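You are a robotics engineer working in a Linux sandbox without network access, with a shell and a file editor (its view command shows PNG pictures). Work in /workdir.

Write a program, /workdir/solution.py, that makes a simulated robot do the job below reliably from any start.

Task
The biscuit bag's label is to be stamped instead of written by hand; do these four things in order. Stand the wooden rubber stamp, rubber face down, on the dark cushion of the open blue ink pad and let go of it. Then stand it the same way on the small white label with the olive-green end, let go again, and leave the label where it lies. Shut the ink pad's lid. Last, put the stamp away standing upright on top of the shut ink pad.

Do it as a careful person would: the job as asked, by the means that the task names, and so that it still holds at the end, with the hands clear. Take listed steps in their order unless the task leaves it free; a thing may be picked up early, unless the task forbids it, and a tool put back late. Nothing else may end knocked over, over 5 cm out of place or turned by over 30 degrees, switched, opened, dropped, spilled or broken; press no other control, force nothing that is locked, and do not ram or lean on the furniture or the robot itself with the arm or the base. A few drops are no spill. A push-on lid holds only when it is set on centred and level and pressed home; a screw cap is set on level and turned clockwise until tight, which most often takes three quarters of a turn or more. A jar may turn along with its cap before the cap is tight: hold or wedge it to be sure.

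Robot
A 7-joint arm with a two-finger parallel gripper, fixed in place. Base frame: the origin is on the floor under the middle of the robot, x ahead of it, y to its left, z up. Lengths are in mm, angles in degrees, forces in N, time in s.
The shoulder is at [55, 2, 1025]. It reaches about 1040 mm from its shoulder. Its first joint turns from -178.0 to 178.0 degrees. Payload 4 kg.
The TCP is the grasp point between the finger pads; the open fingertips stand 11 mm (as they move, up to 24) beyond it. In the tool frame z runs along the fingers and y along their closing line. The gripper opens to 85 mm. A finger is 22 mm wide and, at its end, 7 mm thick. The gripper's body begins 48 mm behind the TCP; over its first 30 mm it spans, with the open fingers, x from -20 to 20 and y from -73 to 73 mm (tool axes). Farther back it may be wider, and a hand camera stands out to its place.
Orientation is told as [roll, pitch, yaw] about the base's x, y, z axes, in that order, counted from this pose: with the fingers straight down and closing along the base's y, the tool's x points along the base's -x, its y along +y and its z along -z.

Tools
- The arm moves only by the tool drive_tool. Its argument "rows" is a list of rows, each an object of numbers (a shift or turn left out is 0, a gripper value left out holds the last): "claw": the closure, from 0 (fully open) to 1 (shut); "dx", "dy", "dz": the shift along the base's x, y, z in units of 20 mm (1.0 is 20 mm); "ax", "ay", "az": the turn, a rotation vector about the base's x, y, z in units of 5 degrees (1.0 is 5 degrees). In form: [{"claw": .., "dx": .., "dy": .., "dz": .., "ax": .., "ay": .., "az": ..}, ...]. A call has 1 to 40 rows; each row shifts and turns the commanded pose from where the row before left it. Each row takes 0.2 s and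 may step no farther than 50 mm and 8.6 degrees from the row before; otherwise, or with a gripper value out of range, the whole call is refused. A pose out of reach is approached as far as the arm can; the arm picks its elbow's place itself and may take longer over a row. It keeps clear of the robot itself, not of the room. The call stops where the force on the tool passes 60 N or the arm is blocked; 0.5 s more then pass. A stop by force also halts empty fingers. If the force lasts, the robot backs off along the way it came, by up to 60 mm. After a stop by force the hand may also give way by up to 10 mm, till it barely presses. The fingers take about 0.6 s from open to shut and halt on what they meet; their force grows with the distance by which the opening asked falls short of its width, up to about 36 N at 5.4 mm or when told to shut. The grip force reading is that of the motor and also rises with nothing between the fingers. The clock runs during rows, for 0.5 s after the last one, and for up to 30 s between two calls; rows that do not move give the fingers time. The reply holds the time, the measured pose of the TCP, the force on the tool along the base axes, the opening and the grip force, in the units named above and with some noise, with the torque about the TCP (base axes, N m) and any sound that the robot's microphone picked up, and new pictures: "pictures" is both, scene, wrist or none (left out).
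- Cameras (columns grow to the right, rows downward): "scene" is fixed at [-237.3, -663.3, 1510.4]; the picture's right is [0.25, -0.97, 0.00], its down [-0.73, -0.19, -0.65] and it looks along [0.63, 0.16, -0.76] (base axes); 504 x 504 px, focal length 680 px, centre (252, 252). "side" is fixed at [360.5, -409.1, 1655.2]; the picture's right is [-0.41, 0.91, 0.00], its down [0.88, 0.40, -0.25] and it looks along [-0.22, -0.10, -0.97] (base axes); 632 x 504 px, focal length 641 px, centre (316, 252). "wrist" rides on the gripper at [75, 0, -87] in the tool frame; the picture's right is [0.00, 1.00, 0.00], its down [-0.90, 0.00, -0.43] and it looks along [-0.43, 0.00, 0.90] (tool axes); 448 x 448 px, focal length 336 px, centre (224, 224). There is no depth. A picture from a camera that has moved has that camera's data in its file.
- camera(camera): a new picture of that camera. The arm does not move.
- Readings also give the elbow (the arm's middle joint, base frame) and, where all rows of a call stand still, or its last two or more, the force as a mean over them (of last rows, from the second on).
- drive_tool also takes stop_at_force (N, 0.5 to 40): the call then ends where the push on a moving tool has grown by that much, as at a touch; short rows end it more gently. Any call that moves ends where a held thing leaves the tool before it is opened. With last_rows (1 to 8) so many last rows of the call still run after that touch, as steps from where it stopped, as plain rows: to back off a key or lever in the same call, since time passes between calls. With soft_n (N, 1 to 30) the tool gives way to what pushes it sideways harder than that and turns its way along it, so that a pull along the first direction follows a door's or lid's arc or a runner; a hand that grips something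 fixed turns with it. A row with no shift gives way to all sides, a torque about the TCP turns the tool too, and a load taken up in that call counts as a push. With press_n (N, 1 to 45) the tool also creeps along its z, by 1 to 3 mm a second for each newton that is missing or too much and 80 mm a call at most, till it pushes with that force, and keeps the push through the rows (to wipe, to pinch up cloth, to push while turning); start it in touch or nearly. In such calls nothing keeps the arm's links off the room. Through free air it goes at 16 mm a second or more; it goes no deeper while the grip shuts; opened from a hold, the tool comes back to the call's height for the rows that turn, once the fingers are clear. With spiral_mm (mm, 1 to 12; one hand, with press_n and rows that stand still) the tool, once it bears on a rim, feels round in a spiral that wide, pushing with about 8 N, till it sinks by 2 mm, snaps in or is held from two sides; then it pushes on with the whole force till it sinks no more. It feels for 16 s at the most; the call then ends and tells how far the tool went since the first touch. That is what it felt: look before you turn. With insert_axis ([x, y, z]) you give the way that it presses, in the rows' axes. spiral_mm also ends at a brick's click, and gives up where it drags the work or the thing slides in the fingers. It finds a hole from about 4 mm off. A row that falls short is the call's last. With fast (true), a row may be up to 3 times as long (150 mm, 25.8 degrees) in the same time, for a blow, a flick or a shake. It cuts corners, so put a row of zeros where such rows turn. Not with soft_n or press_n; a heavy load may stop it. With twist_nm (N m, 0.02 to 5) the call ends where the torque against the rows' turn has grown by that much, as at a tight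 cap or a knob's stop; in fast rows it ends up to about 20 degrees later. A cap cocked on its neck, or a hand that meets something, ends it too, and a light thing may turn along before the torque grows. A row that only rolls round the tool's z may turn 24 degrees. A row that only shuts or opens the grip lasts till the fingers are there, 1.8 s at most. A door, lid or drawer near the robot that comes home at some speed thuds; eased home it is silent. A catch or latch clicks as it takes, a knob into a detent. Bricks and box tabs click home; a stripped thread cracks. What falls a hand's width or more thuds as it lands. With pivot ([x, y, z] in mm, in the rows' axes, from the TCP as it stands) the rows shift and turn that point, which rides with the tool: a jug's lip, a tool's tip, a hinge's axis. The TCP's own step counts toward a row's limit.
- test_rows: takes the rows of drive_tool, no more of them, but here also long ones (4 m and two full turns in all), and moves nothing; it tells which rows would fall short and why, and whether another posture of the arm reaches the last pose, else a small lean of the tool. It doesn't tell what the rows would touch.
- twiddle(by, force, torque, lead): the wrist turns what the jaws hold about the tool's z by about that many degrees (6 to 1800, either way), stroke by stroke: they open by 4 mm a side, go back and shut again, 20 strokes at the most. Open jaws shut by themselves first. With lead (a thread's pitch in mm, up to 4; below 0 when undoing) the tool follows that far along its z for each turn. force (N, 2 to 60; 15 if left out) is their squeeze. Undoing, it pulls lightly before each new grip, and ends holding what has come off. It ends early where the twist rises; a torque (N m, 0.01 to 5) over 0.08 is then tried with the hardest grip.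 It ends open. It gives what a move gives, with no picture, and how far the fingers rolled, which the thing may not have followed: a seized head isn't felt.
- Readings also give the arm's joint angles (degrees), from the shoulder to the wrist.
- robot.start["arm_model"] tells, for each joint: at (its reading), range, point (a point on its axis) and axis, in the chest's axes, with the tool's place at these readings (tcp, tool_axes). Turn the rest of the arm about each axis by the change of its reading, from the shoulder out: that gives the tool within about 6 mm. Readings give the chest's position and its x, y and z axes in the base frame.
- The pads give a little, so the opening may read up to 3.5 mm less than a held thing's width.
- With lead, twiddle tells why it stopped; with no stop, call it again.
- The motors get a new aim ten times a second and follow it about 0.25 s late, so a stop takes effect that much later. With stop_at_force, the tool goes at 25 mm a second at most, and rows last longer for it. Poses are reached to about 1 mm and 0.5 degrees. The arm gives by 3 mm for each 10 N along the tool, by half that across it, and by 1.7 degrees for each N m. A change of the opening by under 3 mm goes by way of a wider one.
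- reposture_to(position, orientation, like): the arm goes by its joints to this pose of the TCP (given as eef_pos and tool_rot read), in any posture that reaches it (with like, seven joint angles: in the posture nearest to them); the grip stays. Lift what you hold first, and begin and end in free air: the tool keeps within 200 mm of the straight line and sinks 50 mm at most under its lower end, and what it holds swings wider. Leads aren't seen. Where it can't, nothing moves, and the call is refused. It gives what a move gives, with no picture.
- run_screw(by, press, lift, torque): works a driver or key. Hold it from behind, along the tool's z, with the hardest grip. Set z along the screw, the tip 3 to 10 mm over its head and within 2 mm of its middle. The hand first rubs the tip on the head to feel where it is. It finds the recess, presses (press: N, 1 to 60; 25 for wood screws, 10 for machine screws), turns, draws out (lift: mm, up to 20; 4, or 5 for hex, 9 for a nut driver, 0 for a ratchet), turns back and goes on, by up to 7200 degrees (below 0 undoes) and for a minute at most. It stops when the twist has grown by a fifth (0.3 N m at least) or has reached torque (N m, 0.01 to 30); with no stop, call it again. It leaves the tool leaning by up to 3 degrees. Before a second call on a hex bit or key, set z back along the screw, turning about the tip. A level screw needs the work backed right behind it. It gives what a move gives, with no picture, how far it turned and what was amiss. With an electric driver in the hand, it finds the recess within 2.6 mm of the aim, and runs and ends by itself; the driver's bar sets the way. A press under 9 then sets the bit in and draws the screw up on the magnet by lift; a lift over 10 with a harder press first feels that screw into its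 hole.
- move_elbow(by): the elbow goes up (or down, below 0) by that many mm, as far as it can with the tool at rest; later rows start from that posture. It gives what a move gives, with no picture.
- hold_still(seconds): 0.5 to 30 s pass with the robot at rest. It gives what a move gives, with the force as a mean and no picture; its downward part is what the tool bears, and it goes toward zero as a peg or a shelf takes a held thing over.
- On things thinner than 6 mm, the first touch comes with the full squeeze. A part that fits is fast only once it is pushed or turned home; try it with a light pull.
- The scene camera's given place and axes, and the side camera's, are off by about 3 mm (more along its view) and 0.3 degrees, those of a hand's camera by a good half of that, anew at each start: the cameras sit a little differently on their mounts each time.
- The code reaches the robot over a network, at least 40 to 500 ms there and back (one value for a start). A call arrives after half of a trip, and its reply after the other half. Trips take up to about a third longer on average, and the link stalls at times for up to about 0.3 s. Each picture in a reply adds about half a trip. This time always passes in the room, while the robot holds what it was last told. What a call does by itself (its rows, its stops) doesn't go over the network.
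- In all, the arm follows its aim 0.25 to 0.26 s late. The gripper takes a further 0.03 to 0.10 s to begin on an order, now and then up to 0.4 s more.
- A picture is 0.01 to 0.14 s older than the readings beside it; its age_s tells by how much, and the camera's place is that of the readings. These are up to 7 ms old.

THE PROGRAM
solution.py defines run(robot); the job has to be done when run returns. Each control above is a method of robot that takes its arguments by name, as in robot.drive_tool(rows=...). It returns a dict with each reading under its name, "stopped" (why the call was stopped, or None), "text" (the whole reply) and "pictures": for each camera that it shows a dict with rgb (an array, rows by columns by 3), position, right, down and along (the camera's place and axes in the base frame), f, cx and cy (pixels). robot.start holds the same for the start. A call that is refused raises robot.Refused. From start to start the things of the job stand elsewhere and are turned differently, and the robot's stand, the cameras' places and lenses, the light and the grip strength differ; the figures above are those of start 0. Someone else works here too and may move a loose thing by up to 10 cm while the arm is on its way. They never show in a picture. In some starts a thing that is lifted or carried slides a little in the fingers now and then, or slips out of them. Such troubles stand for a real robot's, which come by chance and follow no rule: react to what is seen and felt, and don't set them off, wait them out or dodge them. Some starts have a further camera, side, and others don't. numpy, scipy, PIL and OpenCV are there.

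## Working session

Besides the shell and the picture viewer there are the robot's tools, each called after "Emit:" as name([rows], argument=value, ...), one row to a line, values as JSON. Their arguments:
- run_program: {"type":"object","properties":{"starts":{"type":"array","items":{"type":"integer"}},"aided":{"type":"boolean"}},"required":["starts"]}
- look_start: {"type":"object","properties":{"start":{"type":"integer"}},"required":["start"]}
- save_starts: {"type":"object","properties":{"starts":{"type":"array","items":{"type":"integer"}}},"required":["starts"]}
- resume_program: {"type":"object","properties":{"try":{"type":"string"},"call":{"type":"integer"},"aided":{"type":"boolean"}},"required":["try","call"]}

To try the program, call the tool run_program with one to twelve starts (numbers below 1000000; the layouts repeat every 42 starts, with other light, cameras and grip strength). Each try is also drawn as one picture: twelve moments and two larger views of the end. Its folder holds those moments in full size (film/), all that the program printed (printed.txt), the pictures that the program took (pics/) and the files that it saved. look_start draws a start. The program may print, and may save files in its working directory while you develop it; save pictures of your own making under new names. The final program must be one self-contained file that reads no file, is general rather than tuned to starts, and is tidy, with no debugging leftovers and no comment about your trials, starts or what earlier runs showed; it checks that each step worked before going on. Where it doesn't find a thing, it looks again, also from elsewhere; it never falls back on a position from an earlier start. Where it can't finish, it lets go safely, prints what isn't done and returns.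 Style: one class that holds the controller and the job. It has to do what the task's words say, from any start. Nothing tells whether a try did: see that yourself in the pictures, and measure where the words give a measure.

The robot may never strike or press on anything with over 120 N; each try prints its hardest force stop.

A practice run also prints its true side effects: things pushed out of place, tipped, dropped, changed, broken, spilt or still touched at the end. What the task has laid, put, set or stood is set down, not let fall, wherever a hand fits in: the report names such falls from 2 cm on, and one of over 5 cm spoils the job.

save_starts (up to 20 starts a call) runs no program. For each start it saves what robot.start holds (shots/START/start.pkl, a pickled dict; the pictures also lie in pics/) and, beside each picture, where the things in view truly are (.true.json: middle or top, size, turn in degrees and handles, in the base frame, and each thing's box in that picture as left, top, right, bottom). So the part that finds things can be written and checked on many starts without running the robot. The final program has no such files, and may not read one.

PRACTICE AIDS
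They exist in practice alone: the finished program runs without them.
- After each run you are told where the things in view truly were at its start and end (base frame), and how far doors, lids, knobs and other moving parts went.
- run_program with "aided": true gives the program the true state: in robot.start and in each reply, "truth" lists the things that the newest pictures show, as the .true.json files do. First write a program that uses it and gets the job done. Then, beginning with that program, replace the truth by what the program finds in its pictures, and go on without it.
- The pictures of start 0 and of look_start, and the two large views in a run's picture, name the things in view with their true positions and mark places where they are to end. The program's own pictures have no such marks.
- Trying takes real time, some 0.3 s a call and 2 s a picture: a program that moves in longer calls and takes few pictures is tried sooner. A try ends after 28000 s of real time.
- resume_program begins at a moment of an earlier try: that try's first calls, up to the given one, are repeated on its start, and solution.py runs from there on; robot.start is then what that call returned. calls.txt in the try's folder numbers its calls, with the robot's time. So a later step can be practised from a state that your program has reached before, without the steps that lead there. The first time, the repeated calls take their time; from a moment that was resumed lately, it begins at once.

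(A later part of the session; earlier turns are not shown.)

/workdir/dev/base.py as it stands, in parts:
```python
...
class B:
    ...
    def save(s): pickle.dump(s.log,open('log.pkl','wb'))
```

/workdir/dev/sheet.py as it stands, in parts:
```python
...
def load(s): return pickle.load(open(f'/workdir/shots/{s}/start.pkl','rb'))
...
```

Emit:
run_program(starts=[8432,8433,8434,8435,8436,8437,8438,8439,8440,8441])

```text
start 8432: the program ran to its end; ended at 221 s after 65 calls; force stops 0; side effects: none; picture: runs/040_start8432/film.png
truly, at the start (base frame, mm): rubber stamp middle [479.0, -426.0, 789.0], turned 51.0 degrees; ink pad middle [779.0, -371.0, 757.0], turned 8.0 degrees; sticky label middle [502.0, -685.0, 752.0], turned 100.0 degrees; ink pad lid middle [771.0, -314.0, 788.0], turned to 115.1 degrees (shut 0.0, open 180.0); blue marker pen middle [646.0, -595.0, 822.0], turned -57.0 degrees; mesh pen holder middle [620.0, -622.0, 796.0], turned -86.0 degrees; blue marker cap middle [646.0, -610.0, 768.0], turned -57.0 degrees; backing paper middle [502.0, -685.0, 750.0], turned 100.0 degrees
truly, at the end (base frame, mm): rubber stamp middle [782.0, -373.0, 805.0], turned -1.0 degrees; ink pad middle [780.0, -372.0, 757.0], turned 9.0 degrees; sticky label middle [502.0, -685.0, 752.0], turned 100.0 degrees; ink pad lid middle [780.0, -372.0, 765.0], turned to -0.0 degrees (shut 0.0, open 180.0); blue marker pen middle [646.0, -595.0, 822.0], turned -57.0 degrees; blue marker cap middle [646.0, -610.0, 768.0], turned -57.0 degrees; mesh pen holder middle [620.0, -622.0, 796.0], turned -86.0 degrees; kitchen scale tare button middle [793.0, -11.0, 769.0], slid to -0.0 (shut 0.0, open 2.0); backing paper middle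 [502.0, -685.0, 750.0], turned 100.0 degrees
truly, parts that move: ink pad lid turns from 0 (shut) to 180 (open) degrees: 115.1 at the start, -0 to 115.2 on the way, -0 at the end; kitchen scale tare button slides from 0 (shut) to 2 (open) mm: -0 at the start, -0 to -0 on the way, -0 at the end
Done: find the ink pad, the label and the stamp.
Done: stand the stamp on the cushion.
Done: stand the stamp on the label.
Done: shut the lid.
Done: stand the stamp on the shut ink pad.

start 8433: the program ran to its end; ended at 178 s after 60 calls; force stops 0; side effects: none; picture: runs/040_start8433/film.png
truly, at the start (base frame, mm): rubber stamp middle [6.0, -537.0, 789.0], turned -60.0 degrees; ink pad middle [288.0, -419.0, 757.0], turned -177.0 degrees; sticky label middle [45.0, -717.0, 752.0], turned 39.0 degrees; ink pad lid middle [291.0, -477.0, 788.0], turned to 115.1 degrees (shut 0.0, open 180.0); tongs middle [619.0, -300.0, 765.0], turned -129.0 degrees; pillow biscuit middle [731.0, -348.0, 759.0], turned -20.0 degrees; kitchen scale tare button middle [589.0, -533.0, 769.0], slid to -0.0 (shut 0.0, open 2.0); pillow biscuit middle [748.0, -331.0, 759.0], turned -72.0 degrees; pillow biscuit middle [747.0, -366.0, 759.0], turned -52.0 degrees; pillow biscuit middle [764.0, -307.0, 759.0], turned -46.0 degrees; pillow biscuit middle [765.0, -344.0, 759.0], turned -10.0 degrees; pillow biscuit middle [781.0, -292.0, 759.0], turned -15.0 degrees; pillow biscuit dish middle [774.0, -336.0, 764.0], turned -130.0 degrees; pillow biscuit middle [781.0, -328.0, 759.0], turned -13.0 degrees; pillow biscuit middle [771.0, -384.0, 759.0], turned -85.0 degrees; pillow biscuit middle [783.0, -362.0, 759.0], turned 30.0 degrees
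truly, at the end (base frame, mm): rubber stamp middle [288.0, -421.0, 805.0], turned 3.0 degrees; ink pad middle [288.0, -419.0, 757.0], turned -177.0 degrees; sticky label middle [45.0, -717.0, 752.0], turned 39.0 degrees; ink pad lid middle [288.0, -419.0, 765.0], turned to -0.0 degrees (shut 0.0, open 180.0); kitchen scale tare button middle [589.0, -533.0, 769.0], slid to -0.0 (shut 0.0, open 2.0); tongs middle [619.0, -300.0, 765.0], turned -129.0 degrees
truly, parts that move: ink pad lid turns from 0 (shut) to 180 (open) degrees: 115.1 at the start, -0 to 115.2 on the way, -0 at the end; kitchen scale tare button slides from 0 (shut) to 2 (open) mm: -0 at the start, -0 to -0 on the way, -0 at the end
Done: find the ink pad, the label and the stamp.
Done: stand the stamp on the cushion.
Done: stand the stamp on the label.
Done: shut the lid.
Done: stand the stamp on the shut ink pad.

start 8434: the program ran to its end; ended at 164 s after 62 calls; force stops 0; side effects: none; picture: runs/040_start8434/film.png
truly, at the start (base frame, mm): rubber stamp middle [57.0, -531.0, 789.0], turned 129.0 degrees; ink pad middle [206.0, -594.0, 757.0], turned 147.0 degrees; sticky label middle [59.0, -711.0, 752.0], turned 81.0 degrees; ink pad lid middle [174.0, -642.0, 788.0], turned to 115.1 degrees (shut 0.0, open 180.0); backing paper middle [59.0, -711.0, 750.0], turned 81.0 degrees; blue marker pen middle [146.0, -839.0, 822.0], turned -102.0 degrees
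truly, at the end (base frame, mm): rubber stamp middle [210.0, -590.0, 805.0], turned 145.0 degrees; ink pad middle [208.0, -592.0, 757.0], turned 146.0 degrees; sticky label middle [59.0, -711.0, 752.0], turned 81.0 degrees; ink pad lid middle [208.0, -592.0, 765.0], turned to -0.0 degrees (shut 0.0, open 180.0); backing paper middle [59.0, -711.0, 750.0], turned 81.0 degrees; blue marker pen middle [146.0, -839.0, 822.0], turned -102.0 degrees; mesh pen holder middle [108.0, -839.0, 796.0], turned -131.0 degrees; blue marker cap middle [135.0, -850.0, 768.0], turned -102.0 degrees; pillow biscuit middle [-102.0, -866.0, 767.0], turned -22.0 degrees; pillow biscuit middle [-120.0, -840.0, 755.0], turned -114.0 degrees
truly, parts that move: ink pad lid turns from 0 (shut) to 180 (open) degrees: 115.1 at the start, -0 to 116.6 on the way, -0 at the end
Done: find the ink pad, the label and the stamp.
Done: stand the stamp on the cushion.
Done: stand the stamp on the label.
Done: shut the lid.
Done: stand the stamp on the shut ink pad.

start 8435: the program ran to its end; ended at 170 s after 60 calls; force stops 0; side effects: none; picture: runs/040_start8435/film.png
truly, at the start (base frame, mm): rubber stamp middle [28.0, -482.0, 789.0], turned 20.0 degrees; ink pad middle [221.0, -417.0, 757.0], turned -128.0 degrees; sticky label middle [117.0, -624.0, 752.0], turned -11.0 degrees; ink pad lid middle [266.0, -452.0, 788.0], turned to 115.1 degrees (shut 0.0, open 180.0); backing paper middle [117.0, -624.0, 750.0], turned -11.0 degrees; pillow biscuit middle [-156.0, -805.0, 755.0], turned -114.0 degrees
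truly, at the end (base frame, mm): rubber stamp middle [221.0, -415.0, 805.0], turned 52.0 degrees; ink pad middle [220.0, -416.0, 757.0], turned -128.0 degrees; sticky label middle [117.0, -624.0, 752.0], turned -11.0 degrees; ink pad lid middle [220.0, -416.0, 765.0], turned to -0.0 degrees (shut 0.0, open 180.0); backing paper middle [117.0, -624.0, 750.0], turned -11.0 degrees; blue marker pen middle [196.0, -718.0, 822.0], turned -102.0 degrees; mesh pen holder middle [158.0, -719.0, 796.0], turned -131.0 degrees; blue marker cap middle [185.0, -729.0, 768.0], turned -102.0 degrees
truly, parts that move: ink pad lid turns from 0 (shut) to 180 (open) degrees: 115.1 at the start, -0 to 115.2 on the way, -0 at the end; kitchen scale tare button slides from 0 (shut) to 2 (open) mm: -0 at the start, -0 to -0 on the way, -0 at the end
Done: find the ink pad, the label and the stamp.
Done: stand the stamp on the cushion.
Done: stand the stamp on the label.
Done: shut the lid.
Done: stand the stamp on the shut ink pad.

start 8436: the program ran to its end; ended at 180 s after 68 calls; force stops 0; side effects: none; picture: runs/040_start8436/film.png
truly, at the start (base frame, mm): rubber stamp middle [71.0, -491.0, 789.0], turned 106.0 degrees; ink pad middle [334.0, -685.0, 757.0], turned -79.0 degrees; sticky label middle [110.0, -718.0, 752.0], turned 115.0 degrees; ink pad lid middle [391.0, -674.0, 788.0], turned to 115.1 degrees (shut 0.0, open 180.0); backing paper middle [110.0, -718.0, 750.0], turned 115.0 degrees; blue marker pen middle [193.0, -793.0, 822.0], turned -102.0 degrees; mesh pen holder middle [154.0, -793.0, 796.0], turned -131.0 degrees
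truly, at the end (base frame, mm): rubber stamp middle [309.0, -637.0, 805.0], turned 89.0 degrees; ink pad middle [310.0, -636.0, 757.0], turned -92.0 degrees; sticky label middle [110.0, -718.0, 752.0], turned 115.0 degrees; ink pad lid middle [310.0, -636.0, 765.0], turned to -0.0 degrees (shut 0.0, open 180.0); blue marker pen middle [193.0, -793.0, 822.0], turned -102.0 degrees; mesh pen holder middle [154.0, -793.0, 796.0], turned -131.0 degrees; backing paper middle [110.0, -718.0, 750.0], turned 115.0 degrees; blue marker cap middle [182.0, -804.0, 768.0], turned -102.0 degrees
truly, parts that move: ink pad lid turns from 0 (shut) to 180 (open) degrees: 115.1 at the start, -0 to 115.6 on the way, -0 at the end
Done: find the ink pad, the label and the stamp.
Done: stand the stamp on the cushion.
Done: stand the stamp on the label.
Done: shut the lid.
Done: stand the stamp on the shut ink pad.

start 8437: the program ran to its end; ended at 183 s after 60 calls; force stops 0; side effects: none; picture: runs/040_start8437/film.png
truly, at the start (base frame, mm): rubber stamp middle [432.0, -314.0, 789.0], turned -67.0 degrees; ink pad middle [417.0, -188.0, 757.0], turned 13.0 degrees; sticky label middle [516.0, -556.0, 752.0], turned -132.0 degrees; ink pad lid middle [404.0, -132.0, 788.0], turned to 115.1 degrees (shut 0.0, open 180.0); mesh pen holder middle [570.0, -430.0, 796.0], turned -86.0 degrees; backing paper middle [516.0, -556.0, 750.0], turned -132.0 degrees; blue marker pen middle [596.0, -402.0, 822.0], turned -57.0 degrees; pillow biscuit middle [409.0, -729.0, 755.0], turned -69.0 degrees; blue marker cap middle [596.0, -418.0, 768.0], turned -57.0 degrees
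truly, at the end (base frame, mm): rubber stamp middle [417.0, -195.0, 805.0], turned 13.0 degrees; ink pad middle [418.0, -191.0, 757.0], turned 13.0 degrees; sticky label middle [516.0, -556.0, 752.0], turned -132.0 degrees; ink pad lid middle [418.0, -191.0, 765.0], turned to -0.0 degrees (shut 0.0, open 180.0); blue marker pen middle [596.0, -402.0, 822.0], turned -57.0 degrees; mesh pen holder middle [570.0, -430.0, 796.0], turned -86.0 degrees; kitchen scale tare button middle [743.0, 39.0, 769.0], slid to -0.0 (shut 0.0, open 2.0); backing paper middle [516.0, -556.0, 750.0], turned -132.0 degrees
truly, parts that move: ink pad lid turns from 0 (shut) to 180 (open) degrees: 115.1 at the start, -0 to 115.2 on the way, -0 at the end; kitchen scale tare button slides from 0 (shut) to 2 (open) mm: -0 at the start, -0 to -0 on the way, -0 at the end
Done: find the ink pad, the label and the stamp.
Done: stand the stamp on the cushion.
Done: stand the stamp on the label.
Done: shut the lid.
Done: stand the stamp on the shut ink pad.

start 8438: the program ran to its end; ended at 174 s after 60 calls; force stops 0; side effects: none; picture: runs/040_start8438/film.png
truly, at the start (base frame, mm): rubber stamp middle [62.0, -475.0, 789.0], turned 156.0 degrees; ink pad middle [337.0, -540.0, 757.0], turned 35.0 degrees; sticky label middle [23.0, -641.0, 752.0], turned 110.0 degrees; ink pad lid middle [304.0, -492.0, 788.0], turned to 115.1 degrees (shut 0.0, open 180.0); tongs middle [584.0, -265.0, 765.0], turned -129.0 degrees; kitchen scale tare button middle [553.0, -498.0, 769.0], slid to -0.0 (shut 0.0, open 2.0)
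truly, at the end (base frame, mm): rubber stamp middle [336.0, -540.0, 805.0], turned -146.0 degrees; ink pad middle [337.0, -541.0, 757.0], turned 35.0 degrees; sticky label middle [23.0, -641.0, 752.0], turned 110.0 degrees; ink pad lid middle [337.0, -541.0, 765.0], turned to -0.0 degrees (shut 0.0, open 180.0); blue marker pen middle [108.0, -736.0, 822.0], turned -102.0 degrees; kitchen scale tare button middle [553.0, -498.0, 769.0], slid to -0.0 (shut 0.0, open 2.0); blue marker cap middle [97.0, -747.0, 768.0], turned -102.0 degrees; mesh pen holder middle [69.0, -737.0, 796.0], turned -131.0 degrees; backing paper middle [23.0, -641.0, 750.0], turned 110.0 degrees; kitchen scale middle [654.0, -513.0, 759.0], turned -131.0 degrees
truly, parts that move: ink pad lid turns from 0 (shut) to 180 (open) degrees: 115.1 at the start, -0 to 115.2 on the way, -0 at the end; kitchen scale tare button slides from 0 (shut) to 2 (open) mm: -0 at the start, -0 to -0 on the way, -0 at the end
Done: find the ink pad, the label and the stamp.
Done: stand the stamp on the cushion.
Done: stand the stamp on the label.
Done: shut the lid.
Done: stand the stamp on the shut ink pad.

start 8439: the program ran to its end; ended at 174 s after 60 calls; force stops 0; side effects: none; picture: runs/040_start8439/film.png
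truly, at the start (base frame, mm): rubber stamp middle [85.0, -578.0, 789.0], turned 115.0 degrees; ink pad middle [236.0, -545.0, 757.0], turned 14.0 degrees; sticky label middle [44.0, -833.0, 752.0], turned -151.0 degrees; ink pad lid middle [222.0, -489.0, 788.0], turned to 115.1 degrees (shut 0.0, open 180.0); blue marker pen middle [156.0, -758.0, 822.0], turned -102.0 degrees; mesh pen holder middle [118.0, -759.0, 796.0], turned -131.0 degrees; blue marker cap middle [145.0, -769.0, 768.0], turned -102.0 degrees
truly, at the end (base frame, mm): rubber stamp middle [235.0, -553.0, 805.0], turned 14.0 degrees; ink pad middle [238.0, -552.0, 757.0], turned 13.0 degrees; sticky label middle [44.0, -833.0, 752.0], turned -151.0 degrees; ink pad lid middle [238.0, -552.0, 765.0], turned to -0.0 degrees (shut 0.0, open 180.0); blue marker pen middle [156.0, -758.0, 822.0], turned -102.0 degrees; mesh pen holder middle [118.0, -759.0, 796.0], turned -131.0 degrees; blue marker cap middle [145.0, -769.0, 768.0], turned -102.0 degrees; backing paper middle [44.0, -833.0, 750.0], turned -151.0 degrees
truly, parts that move: ink pad lid turns from 0 (shut) to 180 (open) degrees: 115.1 at the start, -0 to 115.2 on the way, -0 at the end
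Done: find the ink pad, the label and the stamp.
Done: stand the stamp on the cushion.
Done: stand the stamp on the label.
Done: shut the lid.
Done: stand the stamp on the shut ink pad.

start 8440: the program ran to its end; ended at 172 s after 60 calls; force stops 0; side effects: none; picture: runs/040_start8440/film.png
truly, at the start (base frame, mm): rubber stamp middle [90.0, -490.0, 789.0], turned 6.0 degrees; ink pad middle [335.0, -649.0, 757.0], turned 0.0 degrees; sticky label middle [34.0, -597.0, 752.0], turned 107.0 degrees; ink pad lid middle [335.0, -591.0, 788.0], turned to 115.1 degrees (shut 0.0, open 180.0); backing paper middle [34.0, -597.0, 750.0], turned 107.0 degrees; mesh pen holder middle [157.0, -649.0, 796.0], turned -131.0 degrees; blue marker pen middle [195.0, -648.0, 822.0], turned -102.0 degrees; blue marker cap middle [184.0, -659.0, 768.0], turned -102.0 degrees; pillow biscuit middle [-191.0, -770.0, 755.0], turned -114.0 degrees; pillow biscuit middle [-172.0, -795.0, 767.0], turned -22.0 degrees; pillow biscuit middle [-182.0, -786.0, 755.0], turned -29.0 degrees; chocolate tart middle [-161.0, -803.0, 756.0], turned -117.0 degrees; pillow biscuit middle [-189.0, -800.0, 755.0], turned -18.0 degrees; pillow biscuit middle [-192.0, -806.0, 765.0], turned -13.0 degrees; pillow biscuit middle [-200.0, -814.0, 755.0], turned -48.0 degrees; pillow biscuit middle [-181.0, -823.0, 755.0], turned -25.0 degrees
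truly, at the end (base frame, mm): rubber stamp middle [335.0, -653.0, 805.0], turned -13.0 degrees; ink pad middle [336.0, -654.0, 757.0], turned -1.0 degrees; sticky label middle [34.0, -597.0, 752.0], turned 107.0 degrees; ink pad lid middle [336.0, -654.0, 765.0], turned to -0.0 degrees (shut 0.0, open 180.0); blue marker pen middle [195.0, -648.0, 822.0], turned -102.0 degrees; blue marker cap middle [184.0, -659.0, 768.0], turned -102.0 degrees; mesh pen holder middle [157.0, -649.0, 796.0], turned -131.0 degrees; backing paper middle [34.0, -597.0, 750.0], turned 107.0 degrees; kitchen scale tare button middle [589.0, -462.0, 769.0], slid to -0.0 (shut 0.0, open 2.0)
truly, parts that move: ink pad lid turns from 0 (shut) to 180 (open) degrees: 115.1 at the start, -0 to 115.2 on the way, -0 at the end; kitchen scale tare button slides from 0 (shut) to 2 (open) mm: -0 at the start, -0 to -0 on the way, -0 at the end
Done: find the ink pad, the label and the stamp.
Done: stand the stamp on the cushion.
Done: stand the stamp on the label.
Done: shut the lid.
Done: stand the stamp on the shut ink pad.

start 8441: the program ran to its end; ended at 164 s after 60 calls; force stops 0; side effects: none; picture: runs/040_start8441/film.png
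truly, at the start (base frame, mm): rubber stamp middle [132.0, -552.0, 789.0], turned -139.0 degrees; ink pad middle [199.0, -634.0, 757.0], turned 18.0 degrees; sticky label middle [67.0, -684.0, 752.0], turned -27.0 degrees; ink pad lid middle [182.0, -579.0, 788.0], turned to 115.1 degrees (shut 0.0, open 180.0); backing paper middle [67.0, -684.0, 750.0], turned -27.0 degrees; blue marker pen middle [149.0, -765.0, 822.0], turned -102.0 degrees; mesh pen holder middle [111.0, -766.0, 796.0], turned -131.0 degrees; blue marker cap middle [138.0, -776.0, 768.0], turned -102.0 degrees
truly, at the end (base frame, mm): rubber stamp middle [201.0, -635.0, 805.0], turned -163.0 degrees; ink pad middle [200.0, -636.0, 757.0], turned 18.0 degrees; sticky label middle [67.0, -684.0, 752.0], turned -27.0 degrees; ink pad lid middle [200.0, -636.0, 765.0], turned to -0.0 degrees (shut 0.0, open 180.0); blue marker pen middle [149.0, -765.0, 822.0], turned -102.0 degrees; mesh pen holder middle [111.0, -766.0, 796.0], turned -131.0 degrees; backing paper middle [67.0, -684.0, 750.0], turned -27.0 degrees; blue marker cap middle [138.0, -776.0, 768.0], turned -102.0 degrees
truly, parts that move: ink pad lid turns from 0 (shut) to 180 (open) degrees: 115.1 at the start, -0 to 115.2 on the way, -0 at the end
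Done: find the ink pad, the label and the stamp.
Done: stand the stamp on the cushion.
Done: stand the stamp on the label.
Done: shut the lid.
Done: stand the stamp on the shut ink pad.
```

```bash
cd /workdir; cat runs/040_start8441/pics/001_wrist.json | head -c 600; echo; cat > dev/verify.py <<'E'
import glob, json, numpy as np, cv2
T={8432:((779,-371,8),(502,-685,100)),8433:((288,-419,-177),(45,-717,39)),8434:((206,-594,147),(59,-711,81)),
8435:((221,-417,-128),(117,-624,-11)),8436:((334,-685,-79),(110,-718,115)),8437:((417,-188,13),(516,-556,-132)),
8438:((337,-540,35),(23,-641,110)),8439:((236,-545,14),(44,-833,-151)),8440:((335,-649,0),(34,-597,107)),8441:((199,-634,18),(67,-684,-27))}
def cam(f):
    j=json.load(open(f[:-4]+'.json')); return j
def proj(j,P):
    A=np.array([j['right'],j['down'],j['along']]); L=(P-np.array(j['position']))@A.T
    return np.array([j['cx'],j['cy']])+j['f']*L[:,:2]/L[:,2:]
def rect(p,z,a,b):
    c,s=np.cos(np.radians(p[2])),np.sin(np.radians(p[2]))
    return np.array([[p[0]+x*c-y*s,p[1]+x*s+y*c,z] for x,y in((a,b),(-a,b),(-a,-b),(a,-b))])
cols=[]
for s,(pad,lab) in T.items():
    fs=sorted(glob.glob(f'runs/040_start{s}/pics/*_wrist.png'))
    tiles=[]
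    for R,skip in ((rect(pad,764,50,30),0),(rect(lab,751,23,9.3),0)):
        # first picture, open fingers, in which wood covers the middle of the target
        for f in fs[1:]:
            j=cam(f); im=cv2.imread(f); c=proj(j,R.mean(0)[None])[0]
            if not(60<c[0]<388 and 60<c[1]<388) or np.linalg.norm(R.mean(0)-j['position'])>260: continue
            b,g,r=im[int(c[1])-3:int(c[1])+4,int(c[0])-3:int(c[0])+4].reshape(-1,3).mean(0)
            if r>1.5*b and r>1.15*g and np.linalg.norm(R.mean(0)-j['position'])>228: break
        else: print('none',s); 
        big=cv2.resize(im,None,fx=2,fy=2); cv2.polylines(big,[np.int32(proj(j,R)*2)],True,(0,255,0),1)
        t=cv2.getRectSubPix(big,(400,400),(float(c[0]*2),float(c[1]*2))); t=cv2.resize(t,(300,300))
        cv2.putText(t,f'{s} {f[-13:-10]}',(4,16),0,.55,(0,255,255),1); tiles.append(t)
    cols.append(np.vstack(tiles))
cv2.imwrite('/tmp/m.png',np.vstack([np.hstack(cols[:5]),np.hstack(cols[5:])]))
E
python dev/verify.py
```

```text
{"position": [220.1, -621.8, 1075.3], "right": [-0.5005, 0.8658, -0.0009], "down": [0.8654, 0.5002, 0.0283], "along": [0.0249, 0.0134, -0.9996], "f": 336.3, "cx": 224.0, "cy": 224.0, "age_s": 0.103}
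none 8434
none 8434
none 8437
none 8438
none 8438
none 8439
none 8439
none 8440
none 8440
none 8441
none 8441
```

View /tmp/m.png

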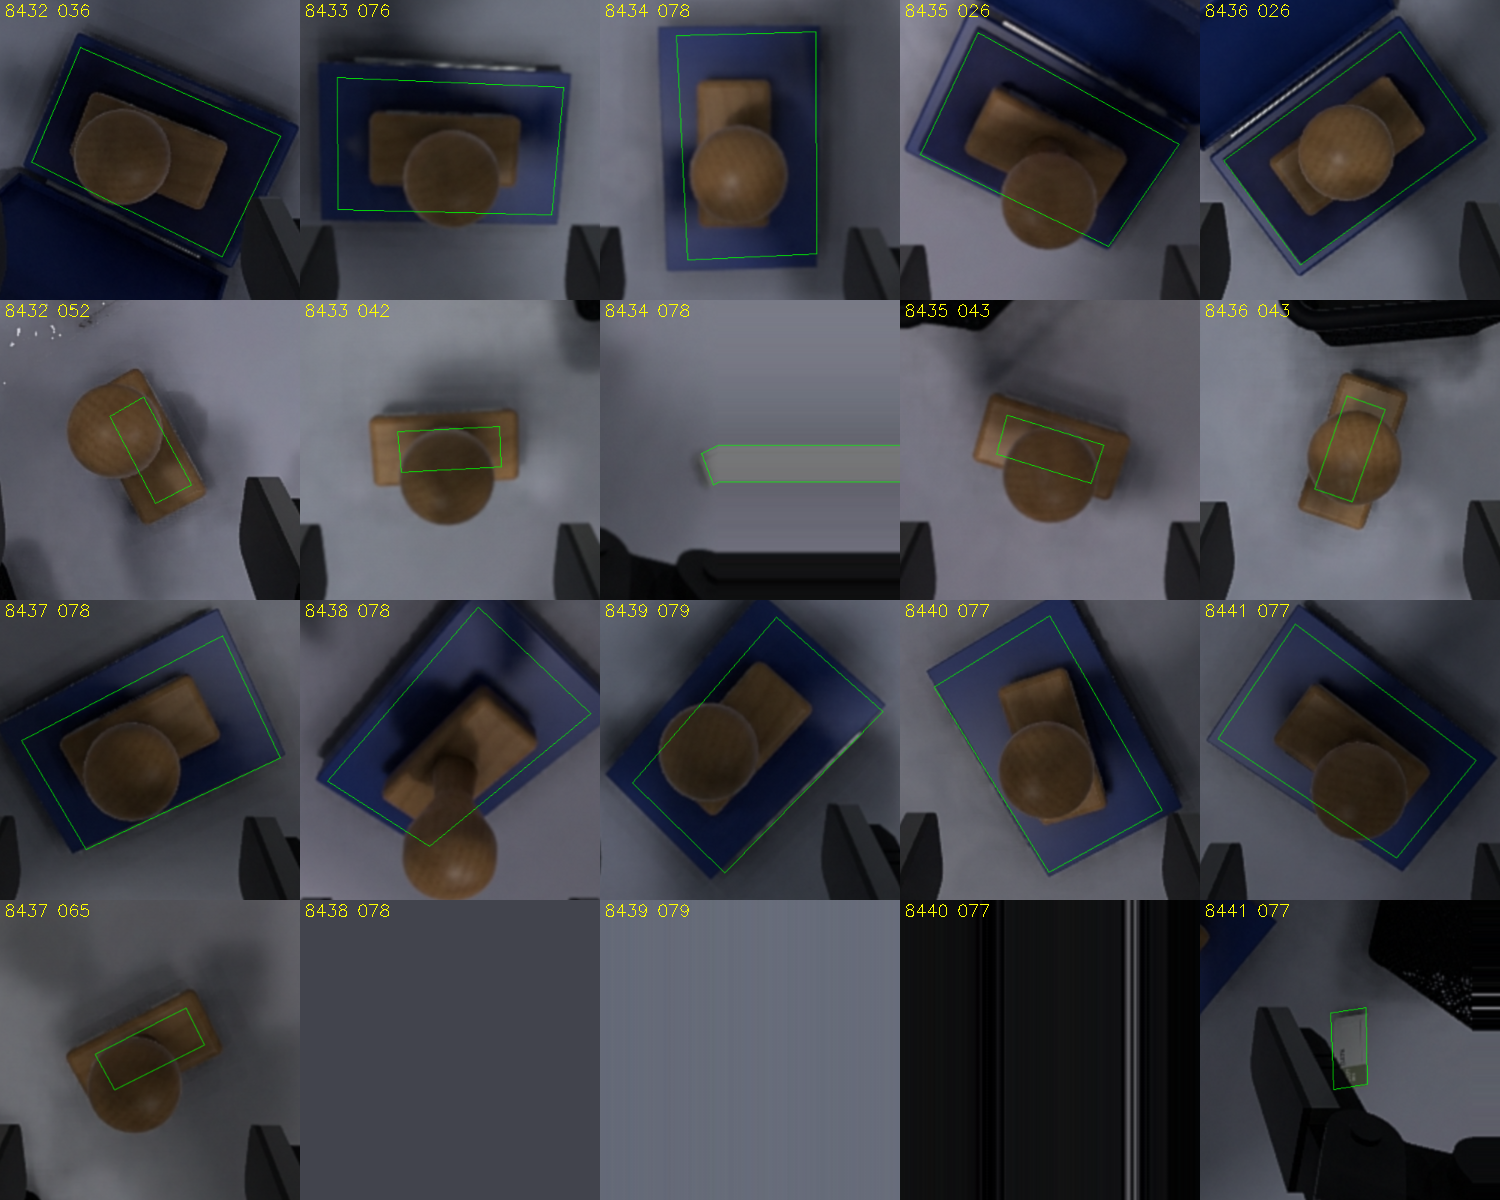

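```bash
cd /workdir; sed -i 's/>228: break/>208: break/' dev/verify.py; python dev/verify.py
```

```text
(no output)
```

View /tmp/m.png

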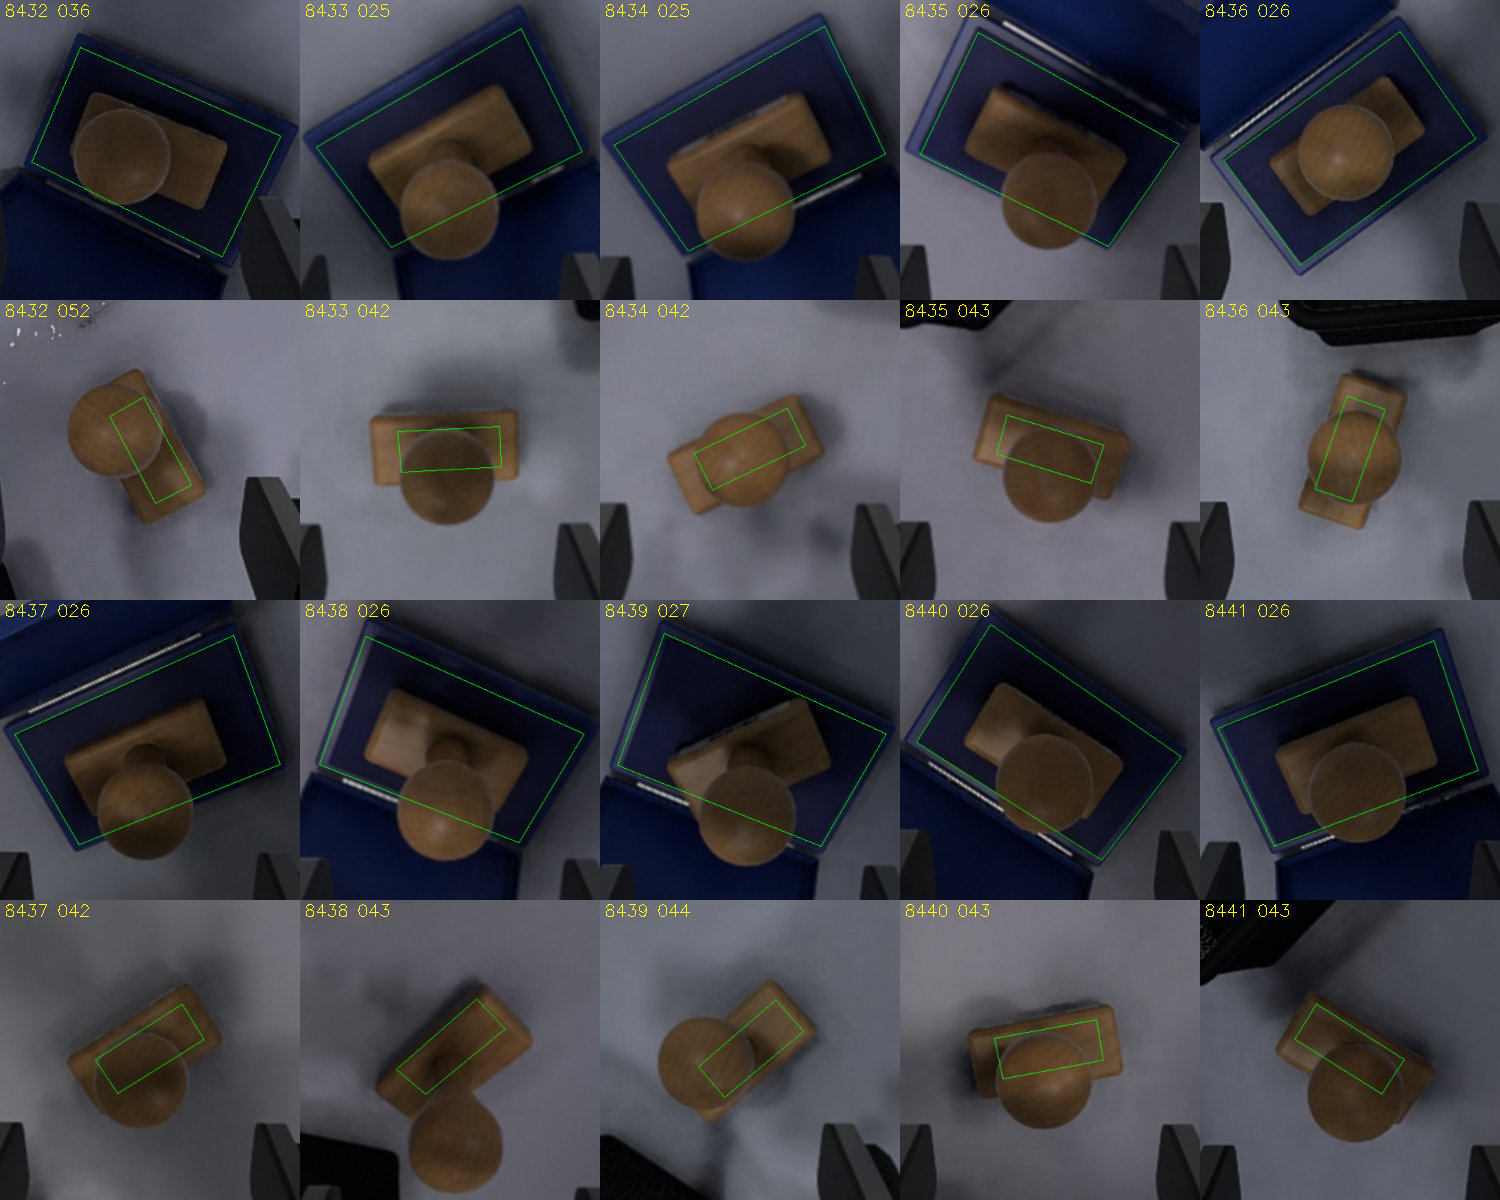

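```bash
cd /workdir; grep -c "left the fingers" runs/0{36,37,38,39,40}_*/printed.txt | grep -v ":0"; for r in runs/0{36,37,38,39,40}_*; do cmp -s $r/solution.py solution.py || echo differs $r; done; python - <<'E'
from PIL import Image, ImageDraw
rs=['037_start4214','038_start6308','039_start8424']
W=Image.new('RGB',(1920,3*400*1+0))
import glob
W=Image.new('RGB',(6*300,6*300))
for k,r in enumerate(rs):
    fs=sorted(glob.glob(f'runs/{r}/film/*.png'))[:12]
    for i,f in enumerate(fs):
        im=Image.open(f).convert('RGB').resize((300,300)); ImageDraw.Draw(im).text((3,3),r[-4:]+' '+f.split('/')[-1],fill=(255,255,0))
        W.paste(im,(i%6*300,(2*k+i//6)*300))
W.save('/tmp/m.png')
rs=['038_start6302','040_start8436']
W=Image.new('RGB',(6*300,4*300))
for k,r in enumerate(rs):
    fs=sorted(glob.glob(f'runs/{r}/film/*.png'))[:12]
    for i,f in enumerate(fs):
        im=Image.open(f).convert('RGB').resize((300,300)); ImageDraw.Draw(im).text((3,3),r[-4:]+' '+f.split('/')[-1],fill=(255,255,0))
        W.paste(im,(i%6*300,(2*k+i//6)*300))
W.save('/tmp/n.png')
E
```

```text
runs/037_start4213/printed.txt:1
runs/037_start4214/printed.txt:1
runs/037_start4216/printed.txt:2
runs/038_start6308/printed.txt:1
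runs/039_start8424/printed.txt:1
```

View /tmp/m.png

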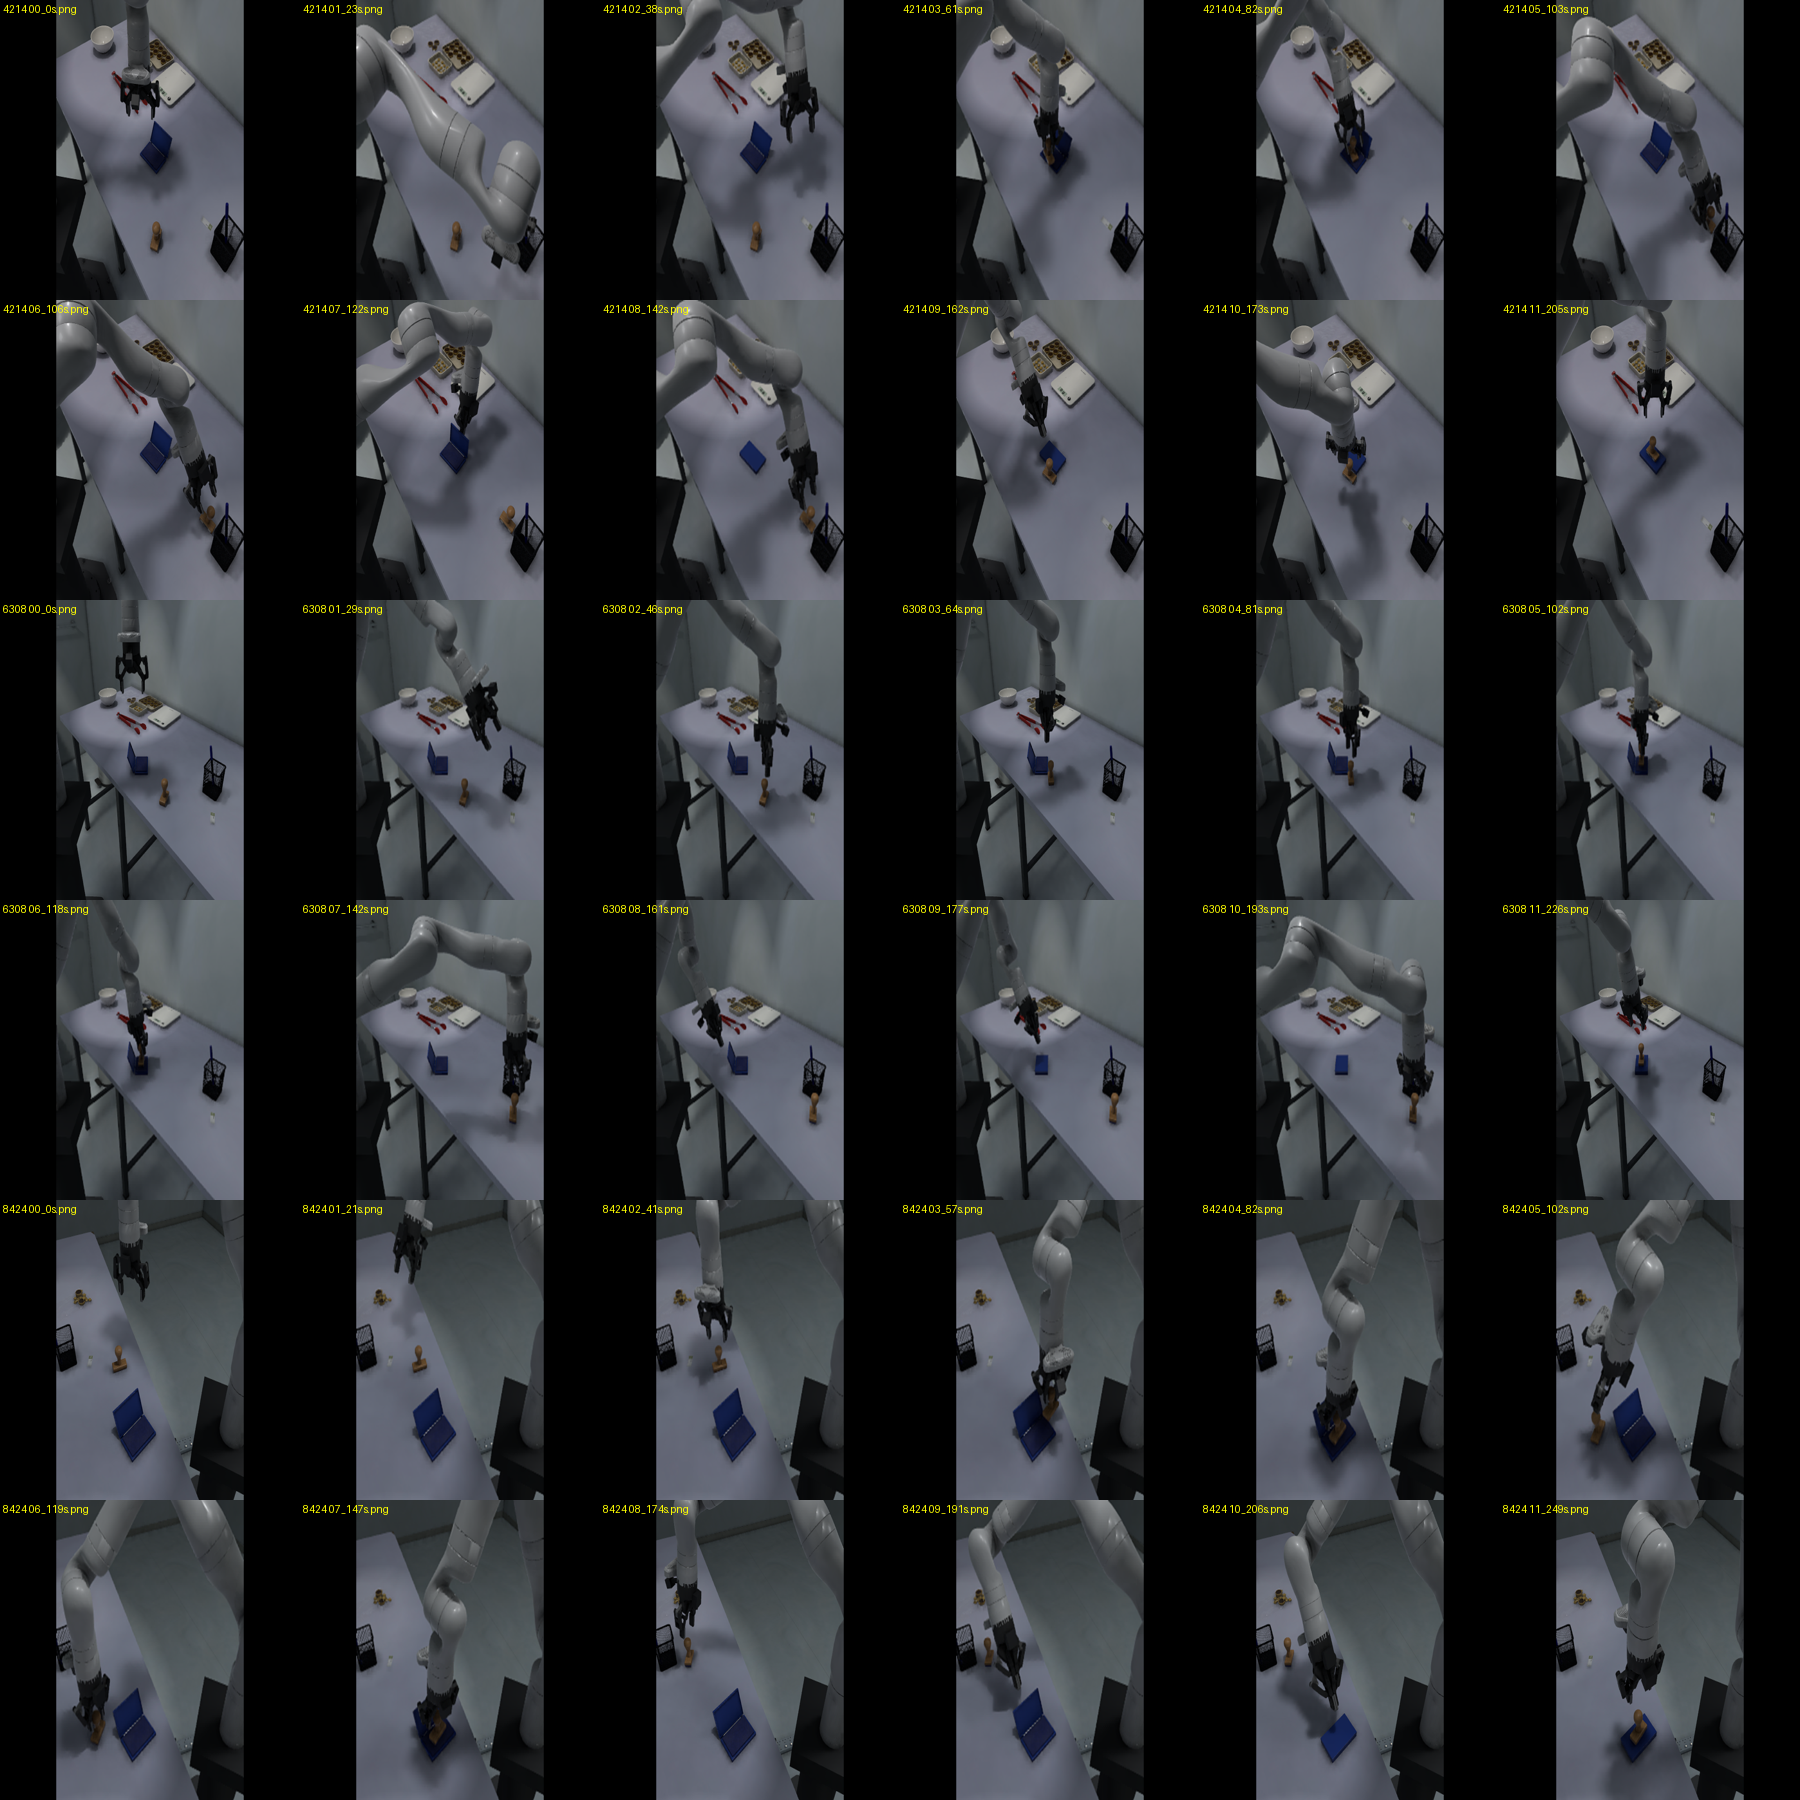

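View /tmp/n.png

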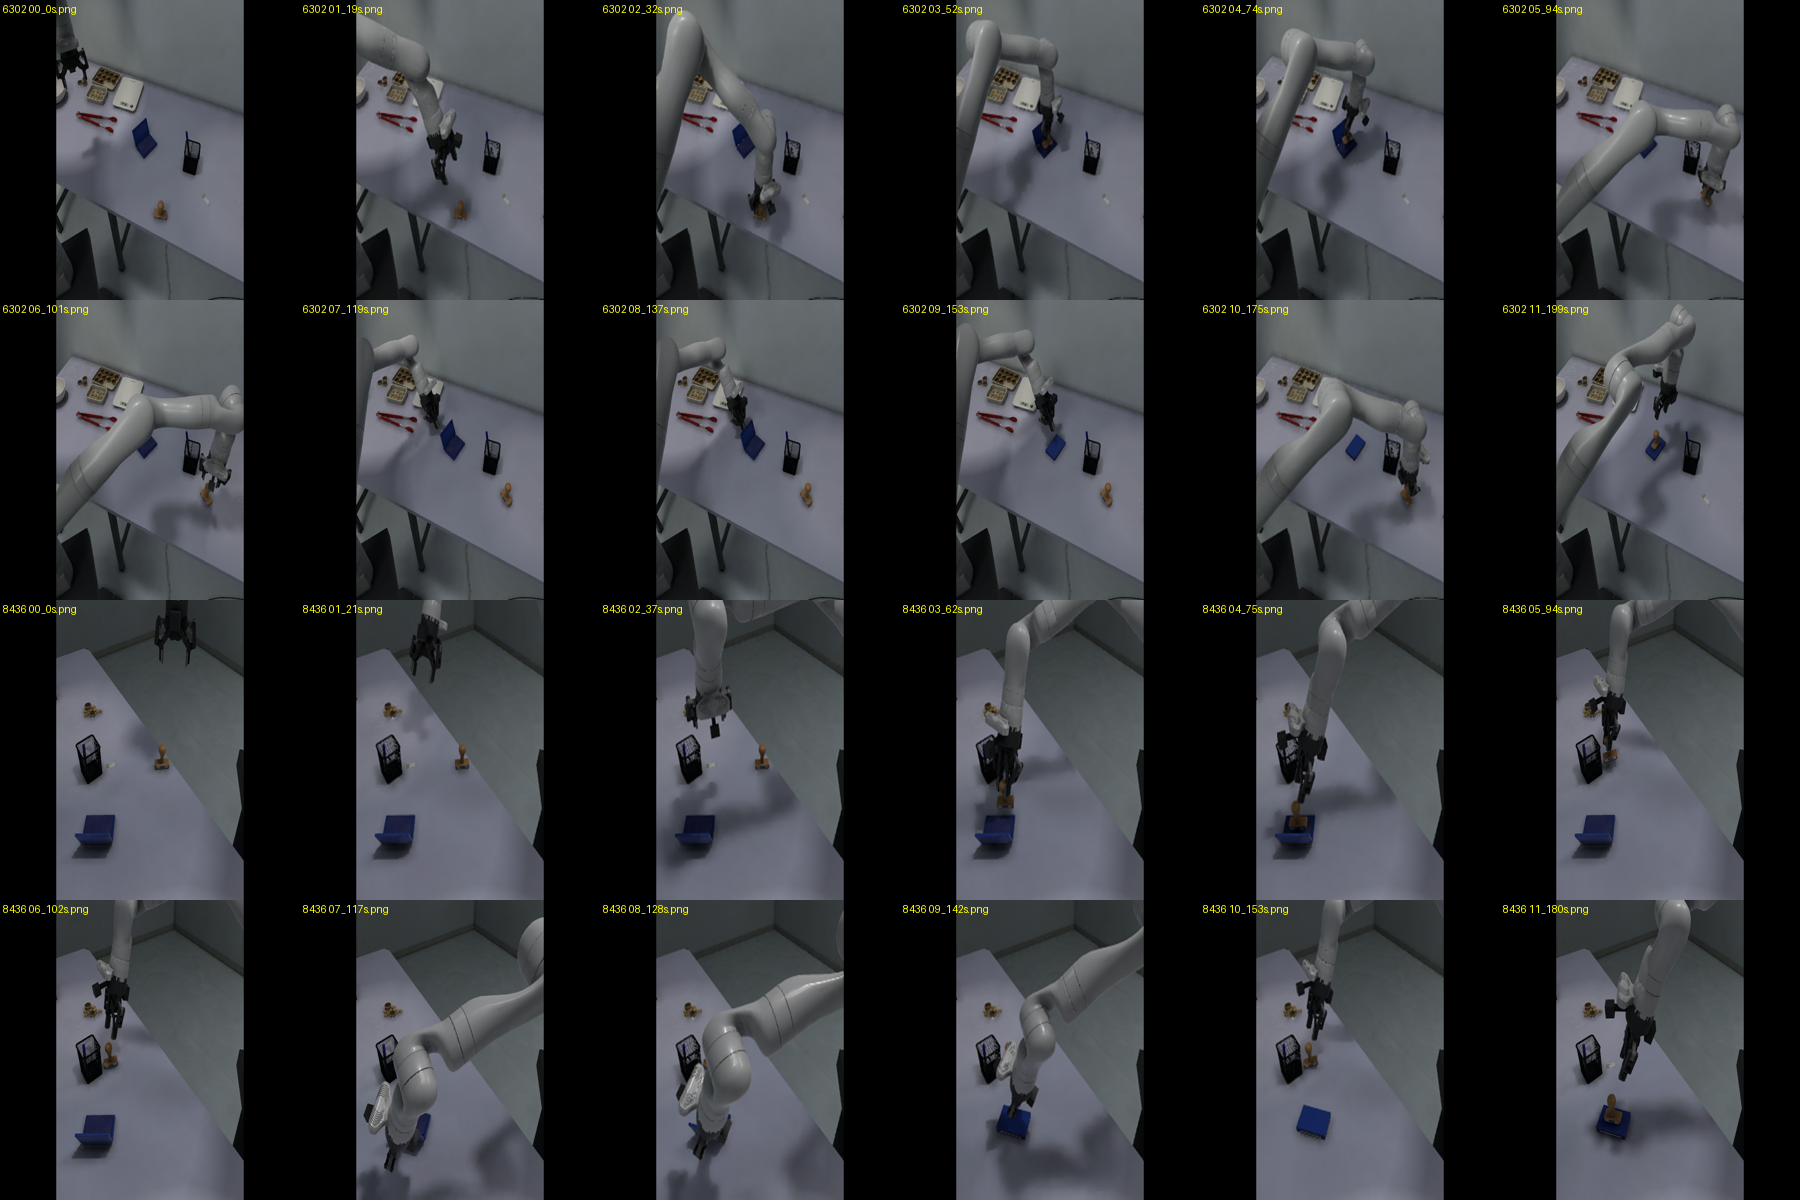

